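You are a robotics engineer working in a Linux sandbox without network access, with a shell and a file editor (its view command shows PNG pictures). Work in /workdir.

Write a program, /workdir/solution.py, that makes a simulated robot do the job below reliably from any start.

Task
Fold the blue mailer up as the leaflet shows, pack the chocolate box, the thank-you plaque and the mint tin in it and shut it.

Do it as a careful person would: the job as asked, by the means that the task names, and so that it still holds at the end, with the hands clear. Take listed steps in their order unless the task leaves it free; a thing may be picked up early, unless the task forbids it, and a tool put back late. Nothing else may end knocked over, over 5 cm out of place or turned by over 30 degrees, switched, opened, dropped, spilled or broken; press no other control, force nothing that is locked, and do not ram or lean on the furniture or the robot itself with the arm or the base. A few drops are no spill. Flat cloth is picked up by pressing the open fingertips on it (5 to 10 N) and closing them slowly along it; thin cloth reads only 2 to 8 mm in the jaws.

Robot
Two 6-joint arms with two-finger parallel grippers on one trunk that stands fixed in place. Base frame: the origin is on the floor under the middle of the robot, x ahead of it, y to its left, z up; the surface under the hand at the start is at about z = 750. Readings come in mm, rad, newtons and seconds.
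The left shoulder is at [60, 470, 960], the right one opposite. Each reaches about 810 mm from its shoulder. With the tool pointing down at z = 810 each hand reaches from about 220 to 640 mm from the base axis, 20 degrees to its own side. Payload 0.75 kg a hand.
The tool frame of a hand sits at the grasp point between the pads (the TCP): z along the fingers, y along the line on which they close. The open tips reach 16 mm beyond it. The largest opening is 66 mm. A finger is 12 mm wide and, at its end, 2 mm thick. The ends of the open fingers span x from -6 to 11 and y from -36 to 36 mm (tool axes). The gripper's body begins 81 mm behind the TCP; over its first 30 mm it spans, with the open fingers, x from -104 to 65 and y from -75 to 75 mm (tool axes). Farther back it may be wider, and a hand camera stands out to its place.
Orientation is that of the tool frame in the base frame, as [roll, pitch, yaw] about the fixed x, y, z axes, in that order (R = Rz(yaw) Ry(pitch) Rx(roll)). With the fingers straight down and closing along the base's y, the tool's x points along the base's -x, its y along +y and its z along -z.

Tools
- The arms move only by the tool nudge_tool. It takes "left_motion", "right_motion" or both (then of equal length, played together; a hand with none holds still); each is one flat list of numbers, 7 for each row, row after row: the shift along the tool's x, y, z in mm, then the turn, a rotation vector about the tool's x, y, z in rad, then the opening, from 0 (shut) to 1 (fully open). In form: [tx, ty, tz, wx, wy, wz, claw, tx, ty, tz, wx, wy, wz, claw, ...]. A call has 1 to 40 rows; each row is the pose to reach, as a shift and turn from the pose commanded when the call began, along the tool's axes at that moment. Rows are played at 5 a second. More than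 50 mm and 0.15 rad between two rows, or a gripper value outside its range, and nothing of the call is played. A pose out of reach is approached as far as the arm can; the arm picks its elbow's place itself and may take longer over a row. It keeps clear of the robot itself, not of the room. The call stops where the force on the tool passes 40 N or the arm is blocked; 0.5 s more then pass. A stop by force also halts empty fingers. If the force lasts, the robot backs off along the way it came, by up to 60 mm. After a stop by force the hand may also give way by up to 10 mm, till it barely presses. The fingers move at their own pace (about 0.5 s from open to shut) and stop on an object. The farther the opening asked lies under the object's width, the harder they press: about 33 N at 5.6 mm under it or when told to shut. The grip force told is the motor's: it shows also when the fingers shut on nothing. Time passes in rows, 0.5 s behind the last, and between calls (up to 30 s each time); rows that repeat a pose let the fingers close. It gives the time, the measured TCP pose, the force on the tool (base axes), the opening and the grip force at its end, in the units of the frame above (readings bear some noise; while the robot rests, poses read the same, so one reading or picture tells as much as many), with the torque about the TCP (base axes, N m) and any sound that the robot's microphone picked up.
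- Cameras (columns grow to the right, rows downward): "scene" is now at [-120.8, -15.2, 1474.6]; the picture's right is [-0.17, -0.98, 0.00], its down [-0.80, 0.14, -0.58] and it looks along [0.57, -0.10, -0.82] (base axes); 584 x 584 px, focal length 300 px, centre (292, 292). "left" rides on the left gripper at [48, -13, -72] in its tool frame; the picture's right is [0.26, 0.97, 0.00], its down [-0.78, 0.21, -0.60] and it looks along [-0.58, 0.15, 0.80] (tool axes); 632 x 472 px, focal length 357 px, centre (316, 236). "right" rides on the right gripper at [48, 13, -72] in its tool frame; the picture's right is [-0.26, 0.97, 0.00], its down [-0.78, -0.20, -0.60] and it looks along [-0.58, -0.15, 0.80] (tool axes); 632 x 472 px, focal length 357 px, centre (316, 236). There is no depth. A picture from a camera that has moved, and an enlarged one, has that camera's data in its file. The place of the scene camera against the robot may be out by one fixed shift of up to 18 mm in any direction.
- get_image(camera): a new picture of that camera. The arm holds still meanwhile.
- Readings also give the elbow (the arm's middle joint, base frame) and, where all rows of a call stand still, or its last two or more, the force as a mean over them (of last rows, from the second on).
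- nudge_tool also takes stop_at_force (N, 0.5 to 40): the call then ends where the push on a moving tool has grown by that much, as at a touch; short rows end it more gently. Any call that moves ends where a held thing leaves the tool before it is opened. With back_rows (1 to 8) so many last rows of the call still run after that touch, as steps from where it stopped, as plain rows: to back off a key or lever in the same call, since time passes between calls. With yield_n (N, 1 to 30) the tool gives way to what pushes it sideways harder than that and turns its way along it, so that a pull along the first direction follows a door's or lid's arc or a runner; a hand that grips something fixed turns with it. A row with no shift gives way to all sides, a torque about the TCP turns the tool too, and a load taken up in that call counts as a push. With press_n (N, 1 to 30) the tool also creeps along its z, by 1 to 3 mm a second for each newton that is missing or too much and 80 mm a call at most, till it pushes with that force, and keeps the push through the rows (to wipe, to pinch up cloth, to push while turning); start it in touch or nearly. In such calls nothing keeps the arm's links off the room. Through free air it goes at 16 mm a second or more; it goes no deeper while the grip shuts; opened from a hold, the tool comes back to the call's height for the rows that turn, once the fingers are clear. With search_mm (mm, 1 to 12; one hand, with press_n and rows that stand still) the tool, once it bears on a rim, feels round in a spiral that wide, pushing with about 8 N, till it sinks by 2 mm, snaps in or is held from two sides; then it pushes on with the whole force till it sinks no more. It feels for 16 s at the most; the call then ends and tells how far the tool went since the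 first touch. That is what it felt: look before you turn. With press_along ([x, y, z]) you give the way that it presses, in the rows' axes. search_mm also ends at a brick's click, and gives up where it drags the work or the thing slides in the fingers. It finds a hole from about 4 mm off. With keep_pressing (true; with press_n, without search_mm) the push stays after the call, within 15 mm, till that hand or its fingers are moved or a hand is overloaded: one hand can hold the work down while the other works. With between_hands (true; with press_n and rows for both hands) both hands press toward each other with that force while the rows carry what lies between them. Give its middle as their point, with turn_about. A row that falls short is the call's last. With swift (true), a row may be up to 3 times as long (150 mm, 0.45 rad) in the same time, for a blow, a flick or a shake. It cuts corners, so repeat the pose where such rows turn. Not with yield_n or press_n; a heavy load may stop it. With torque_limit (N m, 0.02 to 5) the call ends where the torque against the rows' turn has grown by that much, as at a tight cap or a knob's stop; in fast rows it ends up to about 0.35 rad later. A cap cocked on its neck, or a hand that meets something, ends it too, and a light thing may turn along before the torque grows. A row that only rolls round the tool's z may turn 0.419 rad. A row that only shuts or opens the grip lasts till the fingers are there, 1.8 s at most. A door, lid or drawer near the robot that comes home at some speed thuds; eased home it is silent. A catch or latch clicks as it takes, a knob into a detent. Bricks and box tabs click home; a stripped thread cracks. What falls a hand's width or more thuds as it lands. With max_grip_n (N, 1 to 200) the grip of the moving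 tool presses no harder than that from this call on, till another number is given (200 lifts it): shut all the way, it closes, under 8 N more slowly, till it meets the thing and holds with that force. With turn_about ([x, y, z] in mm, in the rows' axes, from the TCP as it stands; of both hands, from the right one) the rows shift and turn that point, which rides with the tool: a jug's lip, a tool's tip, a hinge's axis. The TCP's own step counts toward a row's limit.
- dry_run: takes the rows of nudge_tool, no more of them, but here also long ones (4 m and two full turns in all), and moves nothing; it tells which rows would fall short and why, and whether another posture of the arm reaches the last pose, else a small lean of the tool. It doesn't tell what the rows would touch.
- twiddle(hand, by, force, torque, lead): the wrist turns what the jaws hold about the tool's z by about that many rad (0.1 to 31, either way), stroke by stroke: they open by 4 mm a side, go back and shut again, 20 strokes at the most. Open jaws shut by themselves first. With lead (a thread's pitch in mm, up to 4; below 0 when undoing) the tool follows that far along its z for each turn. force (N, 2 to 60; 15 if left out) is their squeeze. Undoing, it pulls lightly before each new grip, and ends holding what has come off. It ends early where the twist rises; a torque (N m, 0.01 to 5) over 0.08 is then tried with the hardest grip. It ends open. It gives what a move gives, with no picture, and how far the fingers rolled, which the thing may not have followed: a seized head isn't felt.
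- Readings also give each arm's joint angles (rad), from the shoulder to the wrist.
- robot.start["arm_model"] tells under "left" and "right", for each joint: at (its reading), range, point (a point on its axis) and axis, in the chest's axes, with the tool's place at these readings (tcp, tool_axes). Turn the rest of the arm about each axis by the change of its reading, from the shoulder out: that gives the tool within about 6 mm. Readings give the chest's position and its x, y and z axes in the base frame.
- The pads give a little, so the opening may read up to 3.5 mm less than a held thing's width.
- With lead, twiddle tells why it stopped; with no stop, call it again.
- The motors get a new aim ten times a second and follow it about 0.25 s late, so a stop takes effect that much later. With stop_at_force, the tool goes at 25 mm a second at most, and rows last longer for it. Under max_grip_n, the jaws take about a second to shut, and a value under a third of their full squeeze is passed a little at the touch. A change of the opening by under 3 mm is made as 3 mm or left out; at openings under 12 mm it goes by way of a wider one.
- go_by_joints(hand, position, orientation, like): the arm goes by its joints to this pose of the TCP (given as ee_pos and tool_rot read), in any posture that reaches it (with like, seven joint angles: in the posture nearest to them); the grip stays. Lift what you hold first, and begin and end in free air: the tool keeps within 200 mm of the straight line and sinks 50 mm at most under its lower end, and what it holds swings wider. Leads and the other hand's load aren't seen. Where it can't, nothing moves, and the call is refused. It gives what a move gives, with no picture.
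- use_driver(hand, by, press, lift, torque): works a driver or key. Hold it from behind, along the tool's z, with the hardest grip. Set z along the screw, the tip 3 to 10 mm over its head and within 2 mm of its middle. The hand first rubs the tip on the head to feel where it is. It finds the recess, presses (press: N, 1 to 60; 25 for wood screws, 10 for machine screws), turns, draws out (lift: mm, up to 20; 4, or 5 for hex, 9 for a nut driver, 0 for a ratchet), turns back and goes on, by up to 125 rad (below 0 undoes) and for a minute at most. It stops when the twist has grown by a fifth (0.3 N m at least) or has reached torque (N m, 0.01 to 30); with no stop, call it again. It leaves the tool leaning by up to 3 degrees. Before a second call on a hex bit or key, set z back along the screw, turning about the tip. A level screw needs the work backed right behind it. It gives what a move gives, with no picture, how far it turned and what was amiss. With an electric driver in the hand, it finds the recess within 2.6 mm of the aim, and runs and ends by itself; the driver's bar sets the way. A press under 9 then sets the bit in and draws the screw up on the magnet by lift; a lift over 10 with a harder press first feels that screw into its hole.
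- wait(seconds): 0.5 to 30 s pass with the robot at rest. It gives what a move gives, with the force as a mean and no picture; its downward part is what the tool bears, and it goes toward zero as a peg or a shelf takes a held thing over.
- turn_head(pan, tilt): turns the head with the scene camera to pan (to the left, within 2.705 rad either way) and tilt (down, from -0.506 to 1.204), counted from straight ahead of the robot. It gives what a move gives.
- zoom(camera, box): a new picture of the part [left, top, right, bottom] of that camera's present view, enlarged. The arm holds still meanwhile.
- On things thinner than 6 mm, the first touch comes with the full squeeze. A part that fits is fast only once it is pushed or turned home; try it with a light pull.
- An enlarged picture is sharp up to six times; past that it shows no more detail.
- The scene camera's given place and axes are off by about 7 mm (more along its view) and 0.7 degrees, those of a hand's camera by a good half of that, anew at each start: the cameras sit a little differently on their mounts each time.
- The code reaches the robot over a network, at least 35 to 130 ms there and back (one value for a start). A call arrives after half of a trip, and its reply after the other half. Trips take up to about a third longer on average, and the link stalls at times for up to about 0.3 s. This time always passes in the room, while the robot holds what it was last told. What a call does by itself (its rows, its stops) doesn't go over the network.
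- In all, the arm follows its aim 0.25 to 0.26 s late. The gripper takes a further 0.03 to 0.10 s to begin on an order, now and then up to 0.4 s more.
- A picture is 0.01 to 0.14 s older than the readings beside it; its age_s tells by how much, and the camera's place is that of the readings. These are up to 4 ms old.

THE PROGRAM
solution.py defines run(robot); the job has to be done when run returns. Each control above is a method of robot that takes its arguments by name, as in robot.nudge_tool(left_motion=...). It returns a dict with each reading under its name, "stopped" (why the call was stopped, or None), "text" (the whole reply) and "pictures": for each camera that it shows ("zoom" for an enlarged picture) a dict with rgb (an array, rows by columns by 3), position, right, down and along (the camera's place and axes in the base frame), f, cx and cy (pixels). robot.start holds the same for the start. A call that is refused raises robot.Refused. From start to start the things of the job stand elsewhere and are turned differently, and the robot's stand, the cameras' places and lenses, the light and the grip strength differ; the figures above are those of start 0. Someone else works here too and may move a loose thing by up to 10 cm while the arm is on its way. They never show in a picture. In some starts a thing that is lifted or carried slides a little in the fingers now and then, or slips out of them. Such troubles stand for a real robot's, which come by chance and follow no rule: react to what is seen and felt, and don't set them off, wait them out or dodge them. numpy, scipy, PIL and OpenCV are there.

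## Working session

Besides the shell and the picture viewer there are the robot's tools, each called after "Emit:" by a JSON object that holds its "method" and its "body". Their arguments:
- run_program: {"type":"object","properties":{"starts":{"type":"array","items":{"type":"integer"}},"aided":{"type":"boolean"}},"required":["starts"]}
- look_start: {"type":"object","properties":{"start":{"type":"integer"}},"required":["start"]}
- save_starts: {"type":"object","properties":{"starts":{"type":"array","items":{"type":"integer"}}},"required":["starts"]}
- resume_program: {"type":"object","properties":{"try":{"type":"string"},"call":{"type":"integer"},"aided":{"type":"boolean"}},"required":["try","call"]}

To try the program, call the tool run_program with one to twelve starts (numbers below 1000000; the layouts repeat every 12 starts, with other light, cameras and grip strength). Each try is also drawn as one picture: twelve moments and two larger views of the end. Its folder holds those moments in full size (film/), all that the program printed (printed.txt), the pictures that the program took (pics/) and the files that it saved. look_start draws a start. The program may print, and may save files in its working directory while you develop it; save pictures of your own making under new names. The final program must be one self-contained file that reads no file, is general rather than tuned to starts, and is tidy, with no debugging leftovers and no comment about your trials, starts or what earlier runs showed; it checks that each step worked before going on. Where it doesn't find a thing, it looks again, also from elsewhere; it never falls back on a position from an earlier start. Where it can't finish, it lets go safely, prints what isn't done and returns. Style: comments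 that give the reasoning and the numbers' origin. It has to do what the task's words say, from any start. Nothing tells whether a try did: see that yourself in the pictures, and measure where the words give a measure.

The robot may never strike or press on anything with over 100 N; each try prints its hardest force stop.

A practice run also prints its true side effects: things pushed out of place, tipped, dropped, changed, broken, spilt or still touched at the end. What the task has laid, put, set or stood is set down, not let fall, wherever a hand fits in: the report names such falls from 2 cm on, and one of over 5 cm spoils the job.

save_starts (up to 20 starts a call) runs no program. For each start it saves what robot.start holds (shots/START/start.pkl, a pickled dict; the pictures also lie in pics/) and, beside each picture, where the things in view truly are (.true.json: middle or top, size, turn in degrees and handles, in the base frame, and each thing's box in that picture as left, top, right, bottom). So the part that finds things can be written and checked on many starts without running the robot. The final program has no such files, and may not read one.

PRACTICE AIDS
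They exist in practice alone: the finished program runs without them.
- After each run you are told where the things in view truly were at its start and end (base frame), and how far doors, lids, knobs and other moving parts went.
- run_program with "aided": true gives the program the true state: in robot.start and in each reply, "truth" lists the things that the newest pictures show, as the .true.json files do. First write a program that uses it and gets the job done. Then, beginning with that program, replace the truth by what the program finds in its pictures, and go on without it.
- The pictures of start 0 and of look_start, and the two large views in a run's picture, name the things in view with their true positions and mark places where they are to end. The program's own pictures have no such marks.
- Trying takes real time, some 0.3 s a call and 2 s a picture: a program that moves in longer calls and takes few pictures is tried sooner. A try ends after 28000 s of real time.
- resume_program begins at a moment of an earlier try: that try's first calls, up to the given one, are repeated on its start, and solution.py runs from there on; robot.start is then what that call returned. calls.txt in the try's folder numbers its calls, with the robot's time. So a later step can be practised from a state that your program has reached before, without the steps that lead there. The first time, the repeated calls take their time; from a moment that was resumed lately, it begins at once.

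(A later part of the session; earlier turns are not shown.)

```bash
cd /workdir; ls; ls dev; ls runs | tail -5; wc -l dev/*.py; cat dev/mk.py
```

```text
dev
pics
runs
shots
solution.py
start0
base0.py
col.py
geom.py
jerr.py
kin.py
lib.py
mk.py
mont.py
mot0.py
mot1.py
rect.py
tips.py
vis0.py
038_start2
039_start2
040_start2
041_start2
042_start2
   35 dev/base0.py
   66 dev/col.py
   20 dev/geom.py
   12 dev/jerr.py
   51 dev/kin.py
    3 dev/lib.py
    6 dev/mk.py
   16 dev/mont.py
   45 dev/mot0.py
  339 dev/mot1.py
   28 dev/rect.py
    8 dev/tips.py
   54 dev/vis0.py
  683 total
import sys,pickle,glob
exp=sys.argv[1]; state=None
if len(sys.argv)>2:
    d=glob.glob(f'/workdir/runs/{int(sys.argv[2]):03d}_*')[0]; log=pickle.load(open(d+'/log.pkl','rb')); n=int(sys.argv[3])
    e=[e for e in log if e['n']==n][-1]; state=e['state']; print(d,n,e['kind'])
open('/workdir/solution.py','w').write(open('/workdir/dev/kin.py').read()+open('/workdir/dev/mot1.py').read()+f'STATE={state!r}\n'+open(exp).read())
```

```bash
cd /workdir; cat dev/mot1.py
```

```text
import cv2
TIP=np.array([3.6,0,15.4]); TABLE=750.
LAG=np.radians([0.1,0.7,0.5,0.25,0.2,0.15]); SAG=np.radians([0,0.7,0.25,0,0.15,0])
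KP=np.array([50,265,227,14,45,10.4])
def proj(p,X):
    d=np.asarray(X)-p['position']; z=d@p['along']
    return np.stack([p['cx']+p['f']*(d@p['right'])/z, p['cy']+p['f']*(d@p['down'])/z],-1)
def aim(direction,xhint):
    z=unit(direction); x=unit(np.asarray(xhint,float)-z*(z@xhint)); return np.c_[x,np.cross(z,x),z]
def tool(h,az,tilt,roll=0):
    """fingers lean by tilt from straight down, pointing toward azimuth az; roll 0: rail level, hand camera underneath"""
    return Rz(az)@Ry(-tilt)@DOWN@Rz(roll)
class Dev:
    def __init__(s, robot, state=None):
        s.r = robot; s.last = robot.start; s.log=[]; s.n=0
        s.cmd = {h: (np.array(robot.start[h+'_ee_pos']), rpy(robot.start[h+'_tool_rot'])) for h in HANDS}
        s.claw = {h: robot.start[h+'_width']/66 for h in HANDS}
        s.off={'left':np.radians([-1.09,-0.31,0.58,2.97,0.67,-1.64]),'right':np.radians([1.77,0.34,-0.35,-6.45,-0.26,1.83])}
        s.shift={'left':np.array([5.5,-1.8,-0.9]),'right':np.array([-3.2,6.3,-1.])}
        s.qw={h:joints(s.last,h) for h in HANDS}; s.dir={h:np.zeros(6) for h in HANDS}
        s.tip={h:TIP.copy() for h in HANDS}; s.fing={h:0 for h in HANDS}; s.c=np.zeros(3); s.Rb=np.eye(3); s.bias={h:np.zeros(6) for h in HANDS}; s.F={h:np.zeros(3) for h in HANDS}
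        if state: s.__dict__.update(pickle.loads(state))
    def state(s): return pickle.dumps({k:getattr(s,k) for k in ('cmd','claw','qw','dir','c','Rb','n','off','shift','bias','F','fing')})
    def call(s,name,**kw):
        r=getattr(s.r,name)(**kw); s.n+=1
        if 'left_ee_pos' in r: s.last=r
        return r
    def note(s,**kw): s.log.append(dict(n=s.n,state=s.state(),r={k:v for k,v in s.last.items() if k not in('text','pictures')},**kw))
    def box(s,c,yaw): s.c=np.array([c[0],c[1],TABLE]); s.Rb=Rz(yaw)
    def qread(s,h): return ik(h,np.array(s.last[h+'_ee_pos']),rpy(s.last[h+'_tool_rot']),joints(s.last,h))
    def toff(s,h,c=None): return TIP+[0,s.fing[h]*33*(s.claw[h] if c is None else c),0]
    def tip_of(s,h,q,c=None):
        P,R=fk(h,q+s.off[h]); return s.Rb.T@(P+s.shift[h]+R@s.toff(h,c)-s.c), s.Rb.T@R
    def at(s,h): return s.tip_of(h,s.qread(h))
    def want(s,h): return s.tip_of(h,s.qw[h])
    def solve(s,h,T,R,near,c=None):
        R=s.Rb@R; q=ik(h,s.c+s.Rb@np.asarray(T,float)-R@s.toff(h,c)-s.shift[h],R,near+s.off[h])
        if q is None or not within(q-s.off[h],0.02): raise RuntimeError(f'{h} cannot reach {np.round(T)} {q}')
        return q-s.off[h]
    def sync(s,h,T,R):
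        q=s.solve(h,T,R,s.qw[h]); P,Rr=fk(h,q)
        like=q*(np.array([-1,1,1,-1,1,-1]) if h=='left' else 1)
        s.call('go_by_joints',hand=h,position=[float(x) for x in P],orientation=[float(x) for x in Rot.from_matrix(Rr).as_euler('xyz')],like=[float(x) for x in np.insert(like,2,0)])
        s.dir[h]=np.sign(q-s.qw[h]); s.qw[h]=q; s.cmd[h]=(P,Rr); s.note(kind='sync')
    def run(s,kw={},**ways):
        """ways: hand -> list of (tip, R, claw, rows); rows may be None"""
        paths={}
        for h,way in ways.items():
            T0,R0=s.want(h); q=s.qw[h]; path=[]; F0=s.F[h]; c0=s.claw[h]
            for T,R,c,*n in way:
                if len(T)==6:
                    q=T; path.append((q,c,np.zeros(3))); T0,R0=s.tip_of(h,q,c); F0=np.zeros(3); c0=c; continue
                T=np.array(T,float); R=R0 if R is None else R; w=rotvec(R0.T@R)
                F=np.array(n[1],float) if len(n)>1 else np.zeros(3)
                n=n[0] if n and n[0] else max(1,int(np.ceil(np.linalg.norm(T-T0)/30)),int(np.ceil(np.linalg.norm(w)/0.11)))
                for i in range(1,n+1):
                    ci=c0+(c-c0)*i/n; q=s.solve(h,T0+(T-T0)*i/n,R0@rotmat(w*i/n),q,ci); path.append((q,ci,F0+(F-F0)*i/n))
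                T0,R0,F0,c0=T,R,F,c
            paths[h]=path
        n=max(len(p) for p in paths.values()); aims={}
        for h,p in paths.items():
            aims[h]=[(*s.cmd[h],s.claw[h])]
            for q,c,F in list(p)+[p[-1]]*(n-len(p)):
                s.dir[h]=np.clip(s.dir[h]+(q-s.qw[h])/np.radians(0.15),-1,1); s.qw[h]=q
                P,R,ax,pt=chain(h,q); s.F[h]=F
                aims[h].append((*fk(h,q-SAG+LAG*s.dir[h]+s.bias[h]+np.cross(ax,P+R@s.toff(h,c)-pt)@(s.Rb@F)/1000/KP),c))
        fine={h:[] for h in paths}
        for i in range(n):
            k=max(int(max(np.linalg.norm(a[i+1][0]-a[i][0])/48,np.linalg.norm(rotvec(a[i][1].T@a[i+1][1]))/0.145))+1 for a in aims.values())
            for h,a in aims.items():
                (P0,R0,c0),(P1,R1,c1)=a[i:i+2]
                fine[h]+=[(P0+(P1-P0)*j/k,R0@rotmat(rotvec(R0.T@R1)*j/k),c0+(c1-c0)*j/k) for j in range(1,k+1)]
        for i in range(0,len(fine[h]),40):
            args={}
            for h,p in fine.items():
                p0,R0=s.cmd[h]; rows=[]
                for P,R,c in p[i:i+40]: rows+=list(R0.T@(P-p0))+list(rotvec(R0.T@R))+[min(max(c,0),1)]
                args[h+'_motion']=[float(x) for x in rows]; s.cmd[h]=(P,R); s.claw[h]=c
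            s.call('nudge_tool',**args,**kw); s.note(kind='move',hands=list(paths))
            extra=[l for l in s.last['text'].split('\n') if 'sound' in l or 'hear' in l or 'click' in l]
            if extra: print(s.n,extra)
            for k in s.last:
                if 'out of reach' in k: raise RuntimeError(k+s.last[k])
            if s.last['stopped']: 
                print('STOPPED',s.last['stopped'])
                for h in paths: s.cmd[h]=(np.array(s.last[h+'_ee_pos']),rpy(s.last[h+'_tool_rot'])); s.qw[h]=s.qread(h); s.dir[h]*=0; s.bias[h]*=0; s.F[h]=np.zeros(3)
                s.note(kind='stop')
                if not kw: raise RuntimeError('stopped')
                break
        return s.last
    def posture(s,h,T,R,c,flip=False):
        Rw=s.Rb@R; q1=ik(h,s.c+s.Rb@np.asarray(T,float)-Rw@s.toff(h,c)-s.shift[h],Rw)
        if flip: q1=q1+[0,0,0,np.pi,-2*q1[4],np.pi]
        q1=q1-s.off[h]; q1[[3,5]]=(q1[[3,5]]+np.pi)%(2*np.pi)-np.pi
        if not within(q1,0.02): raise RuntimeError(f'{h} posture {q1}')
        return q1
    def jrows(s,h,q0,q1,c):
        for n in range(1,200):
            qs=[q0+(q1-q0)*i/n for i in range(n+1)]; path=[fk(h,q) for q in qs]
            if np.abs(q1-q0).max()/n<0.2 and all(np.linalg.norm(a[0]-b[0])<35 and np.linalg.norm(rotvec(a[1].T@b[1]))<0.12 for a,b in zip(path,path[1:])): break
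        return [(q,None,c) for q in qs[1:]]
    def jway(s,h,T,R,c,flip=False):
        q0=s.qw[h]; q1=s.posture(h,T,R,c,flip)
        if q0[4]*q1[4]<0:
            m=q0+(q1-q0)*q0[4]/(q0[4]-q1[4]); e=np.array([0,0,0,0,0.2*np.sign(q0[4]),0])
            s.run(**{h:s.jrows(h,q0,m+e,c)}); s.hop(h,m-e); q0=m-e
        return s.jrows(h,q0,q1,c)
    def hop(s,h,q):
        P,Rr=fk(h,q); like=q*(np.array([-1,1,1,-1,1,-1]) if h=='left' else 1); t=s.last['time_s']
        s.call('go_by_joints',hand=h,position=[float(x) for x in P],orientation=[float(x) for x in Rot.from_matrix(Rr).as_euler('xyz')],like=[float(x) for x in np.insert(like,2,0)])
        s.dir[h]=np.clip(s.dir[h]+(q-s.qw[h])/np.radians(0.15),-1,1); s.qw[h]=q; s.cmd[h]=(P,Rr); s.bias[h]=np.zeros(6); s.note(kind='sync')
        print(s.n,'hop',h,round(s.last['time_s']-t,1),np.degrees(joints(s.last,h)-q).round(1))
    def learn(s,*hands,gain=0.5):
        for h in hands or HANDS: s.bias[h]=s.bias[h]+gain*np.array([.5,1,1,1,1,1])*(s.qw[h]-s.qread(h))
        s.note(kind='learn')
    def qs(s):
        for h in HANDS: print(h,s.last[h+'_joint angles'],'bias',np.degrees(s.bias[h]).round(2))
    def pic(s,cam,box=None):
        r=s.call('get_image',camera=cam) if box is None else s.call('zoom',camera=cam,box=[float(b) for b in box])
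        p=r['pictures'][cam if box is None else 'zoom']
        if cam=='scene' and box is None: s.scene=p
        s.note(kind='pic',cam=cam,pic=p,truth=r.get('truth')); s.truth=r.get('truth') or []
        return p
    def view(s,at=(0,0,30),half=200,tag=''):
        if not hasattr(s,'scene'): s.pic('scene')
        X=s.c+s.Rb@np.array(at,float); q=proj(s.scene,X); w=half*s.scene['f']/((X-s.scene['position'])@s.scene['along'])
        s.pic('scene',[q[0]-w,q[1]-w,q[0]+w,q[1]+w]); ang(s,'view',None,[])
    def angles(s,tag=''):
        short=lambda n:''.join(w[0] for w in n.split()[2:]) if 'lid' not in n else n[12:].replace('left ','l').replace('right ','r').replace('lid wing','wing')
        out=[f"{short(t['name'])}={t['now']:.0f}" for t in sorted(s.truth,key=lambda t:t['name']) if 'now' in t]
        b=[f"box {t['centre']} {t['yaw']+90} tilt {t['tilt']}" for t in s.truth if t['name']=='blue mailer']
        print(f'[{s.n}]',tag,*b,*out)
    def show(s,tag='',hands=HANDS):
        for h in hands:
            T,R=s.at(h); Tw,Rw=s.want(h)
            print(f'[{s.n}]',tag,h[0],'tip',T.round(1),'err',(T-Tw).round(1),'rot',np.degrees(rotvec(R@Rw.T)).round(1),'F',(s.Rb.T@s.last[h+'_contact_force']).round(1),'w',s.last[h+'_width'])
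def run(robot):
    np.set_printoptions(suppress=True,linewidth=200)
    D=Dev(robot,STATE)
    try: main(D)
    except Exception as e:
        import traceback; print('ERROR',repr(e)[:200],[(f.name,f.lineno) for f in traceback.extract_tb(e.__traceback__)][:5])
    finally:
        pickle.dump(D.log,open('log.pkl','wb'))
def short(n): return ''.join(w[0] for w in n.split()[2:]) if 'lid' not in n else n[12:].replace('left ','l').replace('right ','r').replace('lid wing','wing')
SEEN={}
def ang(D,tag='',cam='left',hands=('left',)):
    if cam: D.pic(cam)
    new={short(t['name']):round(t['now']) for t in sorted(D.truth,key=lambda t:t['name']) if 'now' in t}
    txt=' '.join(f'{k}={v}' for k,v in new.items() if SEEN.get(k,0)!=v); SEEN.update(new)
    print(D.n,tag,txt,*[(t['centre'],t['yaw']+90,t['tilt']) for t in D.truth if t['name']=='blue mailer'], *[D.at(h)[0].round(1) for h in hands])
def locate(D):
    """box pose from the true pivots"""
    M={'left outer wall':(0,98.1),'right outer wall':(0,-98.1),'front wall':(-56.5,0),'back wall':(56.5,0)}
    D.pic('scene'); A=[];B=[];yaws=[]
    for t in D.truth:
        k=t['name'][12:]
        if k in M: A.append(M[k]);B.append(t['pivot'][:2])
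        if t['name']=='blue mailer': A.append((0,0));B.append(t['centre'][:2])
        if k in ('left outer wall','right outer wall'): yaws.append(np.arctan(t['axis'][1]/t['axis'][0]))
    A=np.array(A,float);B=np.array(B,float); a=A-A.mean(0); b=B-B.mean(0)
    yaw=np.arctan2((a[:,0]*b[:,1]-a[:,1]*b[:,0]).sum(),(a*b).sum()) if len(A)>1 else 0
    if yaws: yaw=(yaw+np.mean(yaws))/2
    c=B.mean(0)-rz(yaw)[:2,:2]@A.mean(0); D.box(c,np.degrees(yaw)); D.note(kind='locate')
    print(D.n,'box',c.round(1),round(np.degrees(yaw),1),' '.join(f"{short(t['name'])}={t['now']:.0f}" for t in sorted(D.truth,key=lambda t:t['name']) if 'now' in t and abs(t['now'])>0.9))
def pad(h,opening=66): return np.array([3.6,SIDE[h]*opening/2,15.4])
def here(D,h,dz=0,claw=None):
    T,R=D.want(h); return (T+[0,0,dz],R,D.claw[h] if claw is None else claw)
def setdown(D,**spots):
    """spots: hand -> (xy, R, claw, z, force)"""
    D.run(**{h:[([*p[0],p[3]+14],p[1],p[2])] for h,p in spots.items()}); D.learn(*spots)
    D.run(**{h:[([*p[0],p[3]],p[1],p[2],3,[0,0,-p[4]])] for h,p in spots.items()})
def scene_ang(D,tag='',hands=HANDS): ang(D,tag,'scene',hands)
def hold(D,h,xy,R,claw,force=16):
    D.fing[h]=0
    D.run(**{h:[([*xy,110],R,claw),([*xy,17],R,claw)]}); D.learn(h)
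    D.run(**{h:[([*xy,3],R,claw,3,[0,0,-force])]})
def follow(D,h):
    """the box goes with the holding fingertips"""
    T,R=D.at(h); T0,R0=D.held; d=(T-T0)*[1,1,0]; a=rotvec(R@R0.T)[2]
    print(D.n,'follow',d.round(1),round(np.degrees(a),1))
def ear(D,h,end,first=False,z=32,tilt=62,wait=3,look=False):
    s=SIDE[h]; R=tool(h,-90*s,tilt); D.fing[h]=-end*s
    P=lambda n,v,dz=0:[end*(56.5-n),s*v,z+dz]
    F=lambda n,v:[-end*n,-s*v,0]
    if first: D.run(**{h:D.jway(h,P(-55,175,60),R,0,flip=True)})
    D.run(**{h:[(P(-55,175,15),R,0),(P(-55,165),R,0)]}); D.learn(h)
    D.run(**{h:[(P(-55,132),R,0),(P(0,132),R,0,4,F(1,0)),(P(16,126),R,0.3,2,F(1,0.5))]})
    if look: D.show('peg',[h]); scene_ang(D,'',[])
    D.run(**{h:[(P(24,112),R,0.7,2,F(0.5,1.5)),(P(26,95),R,0.85,2,F(0,2)),(P(24,80),R,0.85,2,F(0,2)),(P(20,66),R,0.6,2,F(0,2)),(P(14,58),R,0.4,2,F(0,1))]})
    if look: D.show('peg',[h]); D.view([0,s*60,50],170)
    D.run(**{h:[(P(3,58),R,0.07,3)]}); D.call('wait',seconds=wait); D.show('pinch',[h])
    if look: D.view([0,s*60,50],170)
    D.run(**{h:[(P(30,62),R,0.8,3),(P(48,75),R,1,2),(P(48,165),R,1)]}); scene_ang(D,'ear',[h])
def side_up(D,h,U=0,skip=False):
    s=SIDE[h]; D.fing[h]=s; RT=lambda t:tool(h,-90*s,t,-90*s)
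    def arc(piv,a,r,t,Fr=0,Ft=0,n=1,off=0.4,c=1):
        a=np.radians(a); e=np.array([0,s*np.cos(a),np.sin(a)]); k=np.array([0,-s*np.sin(a),np.cos(a)])
        return (np.array([U,s*piv,1.4])+r*e-off*k,RT(t),c,n,-Fr*e+Ft*k)
    if not skip:
        D.run(**{h:D.jway(h,[U,s*259,70],RT(20),1)})
        setdown(D,**{h:((U,s*259),RT(20),1,0.6,1)}); D.show('down',[h])
        D.run(**{h:[arc(176.7,0,74.8,20,5,-1,4)]}); D.show('poke',[h])
    D.run(**{h:[arc(176.7,a,74.8,20,5,1.2) for a in (3,6,9,12,16,20,25,30,35,40,45,50)]}); ang(D,'up',h,[h])
    D.run(**{h:[arc(176.7,46,92,20,n=2),arc(176.7,9,92,45,n=4),([U,s*258,8],RT(58),1),([U,s*216,6],RT(58),1,3)]}); ang(D,'under',h,[h])
    D.run(**{h:[arc(98.1,a,np.interp(a,[0,60,98],[117,104,96]),np.interp(a,[10,90],[58,80]),0,1,2 if a<30 else 1,1.4) for a in (10,20,30,40,50,60,70,80,88)]}); scene_ang(D,'raised',[h])
def side_roll(D,h,U=0,look=True):
    s=SIDE[h]; D.fing[h]=s; RT=lambda t:Ry(-np.interp(t,[0,55],[18,0]))@tool(h,-90*s,t,-90*s)
    at=lambda z,t,w,n=2,F=(0,0),v=100.5:([U,s*v,z],RT(t),w/66,n,[0,-s*F[0],-F[1]])
    D.run(**{h:[at(75,80,66,F=(1,0)),at(57,80,66,F=(2,0)),at(56,76,42,F=(2,0))]}); scene_ang(D,'',[h])
    for t,F in ((62,(4,1.5)),(48,(3.5,3)),(34,(2,4)),(20,(0.5,4))):
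        D.run(**{h:[at(56,t,42,3,F)]}); scene_ang(D,f't{t}',[h])
    D.view([0,s*80,60],150)
    D.run(**{h:[at(52,8,38,3,(0,3)),at(44,0,34,3,(0,2))]}); scene_ang(D,'t0',[h])
    D.run(**{h:[at(34,0,22,4,(0,1))]}); scene_ang(D,'w22',[h])
    D.run(**{h:[at(33,0,6,3)]}); D.call('wait',seconds=1); D.show('shut',[h]); D.view([0,s*80,60],150)
def fork(phi,r,v,tilt,n=None,up=0,F=None):
    h='right'; s=-1
    Q=Ry(-phi); roll=min(phi,40+(phi-40)*0.6,85); elev=np.interp(phi,[60,140,165],[0,14,24])
    F=min(phi/10,1)*0.26*np.radians(0.45*phi+6)/r*1000 if F is None else F
    return (np.array([56.5,0,1.4])+Q@np.array([r,s*v,up]),Rx(-elev)@Ry(-roll)@tool(h,90,tilt,90),1,n,Q@[0,0,F])
def front_wall(D,V=30,top=152):
    h='right'
    RH=tool('left',-75,40,-90); HP=[36,84]
    D.run(left=[here(D,'left',50),([-50,120,70],None,0)],right=[([100,-230,130],None,1)])
    D.fing[h]=1; RF=lambda lean,t=12:Rx(lean)@tool(h,0,t,-90)
    D.run(left=D.jway('left',[-10,110,45],RH,0),right=D.jway(h,[-120,-130,90],RF(8),1))
    D.run(right=[([-138,V,40],RF(8),1)],left=[([*HP,30],RH,0)]); D.learn()
    setdown(D,left=(HP,RH,0,3,16),right=((-138,V),RF(8),1,0.6,1)); D.show()
    def arc(a,r,Fr=0,Ft=0,n=1,off=0.4):
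        lean=np.interp(a,[50,100],[8,20]); c=np.interp(a,[90,130],[1,0.4])
        a=np.radians(a); e=np.array([-np.cos(a),0,np.sin(a)]); t=np.array([np.sin(a),0,np.cos(a)])
        return (np.array([-56.5,V,1.4])+r*e-off*t,RF(lean),c,n,-Fr*e+Ft*t)
    Ft=lambda a,r:0.26*np.radians(min(a,0.45*a+6))/r*1000
    D.run(right=[arc(0,74,6,-1,4)],left=[([*HP,3],RH,0,4,[-3,-1,-16])]); D.show('poke')
    D.run(right=[arc(a,74,6,1+Ft(a,74)) for a in (3,6,9,12,16,20,25,30,35,40,45,50)]); ang(D,'up',h,HANDS)
    D.run(right=[arc(48,90,n=2),arc(10,84,n=3),arc(10,60,n=2)]+[arc(a,60,0,Ft(a,60),2 if a<50 else 1,off=1.4) for a in range(20,131,10)])
    D.run(right=[arc(a,60,0,Ft(a,60),1,1.4) for a in np.linspace(136,top-4,3)]); D.call('wait',seconds=7); D.show(); D.view([-20,30,50],200)
    D.run(right=[arc(a,60,0,max(0,(a-88)/13),1,1.4) for a in range(140,59,-10)]+[([-95,V,110],None,1),([-95,-150,110],None,1)],left=[([*HP,3],RH,0,9,[0,0,-16])]); scene_ang(D)
    D.run(left=[here(D,'left',30),([0,110,110],None,0)]); locate(D)
def side_under(D,h,U=0,stand=False):
    s=SIDE[h]; D.fing[h]=s; RT=lambda t:tool(h,-90*s,t,-90*s)
    def arc(piv,a,r,t,Fr=0,Ft=0,n=1,off=0.4,c=1):
        a=np.radians(a); e=np.array([0,s*np.cos(a),np.sin(a)]); k=np.array([0,-s*np.sin(a),np.cos(a)])
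        return (np.array([U,s*piv,1.4])+r*e-off*k,RT(t),c,n,-Fr*e+Ft*k)
    D.run(**{h:D.jway(h,[U,s*259,70],RT(20),1)})
    if stand:
        D.run(**{h:[([-90,s*170,100],None,0),([-90,s*70,62],None,0),([-60,s*70,62],None,0,4,[1,0,0]),([-90,s*70,62],None,0,3),([-90,s*170,100],None,0),([U,s*259,70],None,1)]}); scene_ang(D,'stood',[h])
    setdown(D,**{h:((U,s*259),RT(20),1,0.6,1)})
    D.run(**{h:[arc(176.7,0,74.8,20,5,-1,4)]+[arc(176.7,a,74.8,20,5,1.2) for a in (3,6,9,12,16,20,25,30,35,40,45,50)]}); ang(D,'up',h,[h])
    side_raise(D,h,U)
def side_raise(D,h,U=0):
    s=SIDE[h]; RT=lambda t:tool(h,-90*s,t,-90*s)
    def arc(piv,a,r,t,Fr=0,Ft=0,n=1,off=0.4,c=1):
        a=np.radians(a); e=np.array([0,s*np.cos(a),np.sin(a)]); k=np.array([0,-s*np.sin(a),np.cos(a)])
        return (np.array([U,s*piv,1.4])+r*e-off*k,RT(t),c,n,-Fr*e+Ft*k)
    D.run(**{h:[arc(176.7,46,92,20,n=2),([U,s*330,60],RT(30),1)]})
    D.fing[h]=-s
    D.run(**{h:[([U,s*266,30],RT(44),0,4),([U,s*264,7],RT(44),0,2)]}); D.learn(h)
    D.run(**{h:[([U,s*240,6],RT(44),0,3)]+[arc(98.1,a,np.interp(a,[2,12,24,40,60,90],[141,136,126,112,101,98]),np.interp(a,[2,12,24,90],[44,58,66,62]),0,0.8,2 if a<30 else 1,1.4,0) for a in (6,12,18,24,32,40,50,60,70,80,88,93)]}); scene_ang(D,'raised',[h])
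def side_roll(D,h,U=0,look=True):
    s=SIDE[h]; D.fing[h]=-s; RT=lambda t:Ry(-np.interp(t,[0,55],[18,0]))@tool(h,-90*s,t,-90*s)
    def at(B,C,a,t,w,F=None,n=2):
        B,P=np.radians([B,B+C]); d=lambda x:np.array([0,-s*np.sin(x),np.cos(x)]); k=d(P+np.pi/2)
        T=np.array([U,s*98.1,76.6])+6.8*d(B)+a*d(P)-1.4*k
        if w is None: w=(100.5-s*T[1])/np.cos(np.radians(t))
        return (T,RT(t),w/66,n,k*(100/(a+6) if F is None else F))
    kw={'max_grip_n':200}
    D.run(**{h:[at(5,24,9,50,4,1.5),at(12,33,8,38,20,6),at(30,35,8,30,26,9)]}); scene_ang(D,'30',[h])
    D.run(**{h:[at(55,35,8,22,28,8),at(80,35,9,14,28,8),at(95,35,11,8,28,8)]}); scene_ang(D,'95',[h])
    D.run(kw,**{h:[at(92,38,20,5,32,4),at(92,48,28,2,32,3)]}); scene_ang(D,'140',[h])
    D.fing[h]=0
    D.run(kw,**{h:[([U,s*92,47],RT(0),18/66,2,[0,0,-1]),([U,s*94.7,44],RT(0),5/66,3,[0,0,-4])]}); scene_ang(D,'shut',[h]); D.show('',[h])
    D.run(kw,**{h:[([U,s*94.7,38],RT(0),5/66,3,[0,0,-14])]}); D.view([0,s*70,50],120)
def lidgrip(th,psi,c,F=0,n=2,d=25,v=-74,elev=25,off=0):
    T=np.array([56.5,v,1.4])+Ry(-th)@[74.9,0,0]+Ry(-psi)@[d,0,-off]
    return (T,Rx(-elev)@Ry(-psi)@tool('right',90,90,90),c,n,[0,0,-F])
def back_wall(D):
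    h='right'; s=-1; kw={'max_grip_n':200}
    RH=tool('left',-35,38,90); HP=[-43,35]
    D.run(left=[here(D,'left',45),([*HP,45],None,0)],right=[([150,s*170,30],None,1),fork(0,92,150,55,up=20)])
    D.run(left=D.jway('left',[*HP,35],RH,0)); D.learn()
    D.run(left=[([*HP,15],RH,0)],right=[fork(0,92,148,55,up=9)]); D.learn()
    D.run(left=[([*HP,3],RH,0,3,[0,0,-18])],right=[fork(0,92,146,55,2,up=1.5),fork(0,92,95,55,6,up=1.5)])
    def open_at(a,F=None,v=-74):
        T,R,c,n,_=lidgrip(a,min(a,105),1,d=21,v=v,off=1.4); return (T,R,1,2,Ry(-a)@[0,0,2.5 if F is None else F])
    D.run(right=[fork(8,92,93,58,2),fork(16,92,91,65,2),fork(25,92,88,72,2),fork(35,92,84,80,2)]+[fork(a,93,80,82,2) for a in (45,55,65)]+[open_at(a) for a in (80,92,105)]); scene_ang(D,'open')
    D.fing[h]=-1
    T,R,c,n,_=lidgrip(105,105,0,d=23,off=1.4)
    D.run(kw,right=[(T,R,0,5,Ry(-105)@[0,0,2.5])]); D.fing[h]=0; scene_ang(D,'pinched'); D.show('',[h])
    G=lambda th,psi,F,Fh:lidgrip(th,psi,0,d=23)[:4]+([-Fh,0,-F],)
    D.run(kw,right=[G(120,105,3,2),G(135,100,5,1),G(146,97,9,0)]); scene_ang(D,'146')
    D.run(kw,right=[G(156,95,12,0)]); D.call('wait',seconds=8); D.show(); D.view([0,-20,60],220)
    D.run(kw,right=[G(146,95,5,0),G(135,92,2,0),G(120,85,1,0.5),G(105,75,0,0.5),G(88,60,0,0)]); scene_ang(D,'back')
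    T,R=D.want(h)
    D.run(kw,right=[(T,R,0.6,3),(T+R@[0,0,-110],R,0.6)]); locate(D)
def front_wall(D,V=60,top=150):
    h='right'
    RH=tool('left',-75,38,-90); HP=[34,84]
    D.run(left=[here(D,'left',50),([-50,120,70],None,0)],right=[([100,-230,130],None,1)])
    D.fing[h]=1; RF=lambda lean,t=12:Rx(lean)@tool(h,0,t,-90)
    D.run(left=D.jway('left',[-10,110,45],RH,0),right=D.jway(h,[-120,-130,90],RF(8),1))
    D.run(right=[([-138,V,40],RF(8),1)],left=[([*HP,30],RH,0)]); D.learn()
    setdown(D,left=(HP,RH,0,3,19),right=((-138,V),RF(8),1,0.6,1))
    def arc(a,r,Fr=0,Ft=0,n=1,off=0.4):
        lean=np.interp(a,[50,100],[8,28]); c=np.interp(a,[90,130],[1,0.35])
        a=np.radians(a); e=np.array([-np.cos(a),0,np.sin(a)]); t=np.array([np.sin(a),0,np.cos(a)])
        return (np.array([-56.5,V,1.4])+r*e-off*t,RF(lean),c,n,-Fr*e+Ft*t)
    Ft=lambda a,r:0.26*np.radians(min(a,0.45*a+6))/r*1000
    D.run(right=[arc(0,74,5,-1,4)],left=[([*HP,3],RH,0,4,[-3,0,-19])])
    D.run(right=[arc(a,74,5,1+Ft(a,74)) for a in (3,6,9,12,16,20,25,30,35,40,45,50)]); ang(D,'up',h,HANDS)
    D.run(right=[arc(48,90,n=2),arc(10,84,n=3),arc(10,60,n=2)]+[arc(a,60,0,Ft(a,60),2 if a<50 else 1,off=1.4) for a in range(20,131,10)])
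    D.run(right=[arc(a,60,0,Ft(a,60),1,1.4) for a in np.linspace(136,top,3)]); D.call('wait',seconds=7); D.show(); scene_ang(D)
    D.run(right=[arc(a,60,0,max(0,(a-88)/13),1,1.4) for a in range(140,59,-10)]+[([-95,V,110],None,1),([-95,-150,110],None,1)],left=[([*HP,3],RH,0,9,[0,0,-16])]); scene_ang(D)
    D.run(left=[here(D,'left',30),([0,110,110],None,0)]); locate(D)
def aside(D,h,R,c,flip=False):
    s=SIDE[h]; T,_=D.want(h); D.fing[h]=0; T,_=D.want(h)
    way=[([*T[:2],max(T[2],100)],None,D.claw[h])] if abs(T[1])<150 else []
    D.run(**{h:way+[([-20,s*200,130],None,D.claw[h])]})
    D.run(**{h:D.jway(h,[-20,s*200,130],R,c,flip)})
def brace(D,h,v):
    s=SIDE[h]; R=tool(h,-90*s,0,180)
    if np.linalg.norm(rotvec(R.T@D.want(h)[1]))>0.3: aside(D,h,R,56/66)
    else: D.run(**{h:[here(D,h,15)]})
    D.fing[h]=0
    if D.want(h)[0][2]>90: D.run(**{h:[([-25,s*v,100],R,0.3),([-8,s*v,60],R,0.3)]})
    D.run(**{h:[([0,s*v,17],R,56/66)]}); D.learn(h)
    D.run(**{h:[([0,s*v,3],R,56/66,3,[0,0,-18])]})
def unbrace(D,h):
    T,R=D.want(h); D.run(**{h:[(T+[0,0,12],R,0.3,3),([-10,T[1],60],R,0.3),([-25,T[1],100],R,0.3)]})
def ear(D,h,end,z=27,tilt=67,wait=3):
    s=SIDE[h]; R=tool(h,-90*s,tilt); D.fing[h]=-end*s; kw={'max_grip_n':200}
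    P=lambda n,v,dz=0:[end*(56.5-n),s*v,z+dz]
    F=lambda n,v:[-end*n,-s*v,0]
    D.run(**{h:[([D.want(h)[0][0],s*180,z+25],R,0),(P(-55,180,15),R,0),(P(-55,165),R,0)]}); D.learn(h,gain=0.8)
    D.run(**{h:[(P(-54,122),R,0),(P(-36,123),R,0,2,F(0.5,0)),(P(-18,129),R,0,2,F(1,-0.3)),(P(0,131),R,0,2,F(1,0)),(P(16,126),R,0.3,2,F(1,0.5)),
       (P(24,112),R,0.7,2,F(0.5,1.5)),(P(26,95),R,0.85,2,F(0,2)),(P(24,80),R,0.85,2,F(0,2)),(P(18,70),R,0.6,2,F(0,2)),(P(12,68),R,0.4,2,F(0,1))]}); scene_ang(D,'peg',[h])
    D.run(kw,**{h:[(P(4,68),R,0.07,3)]}); D.call('wait',seconds=wait); D.show('pinch',[h]); scene_ang(D,'',[])
    D.run(kw,**{h:[(P(30,70),R,0.8,3),(P(46,80),R,1,2),(P(48,180),R,1)]}); scene_ang(D,'ear',[h])
```

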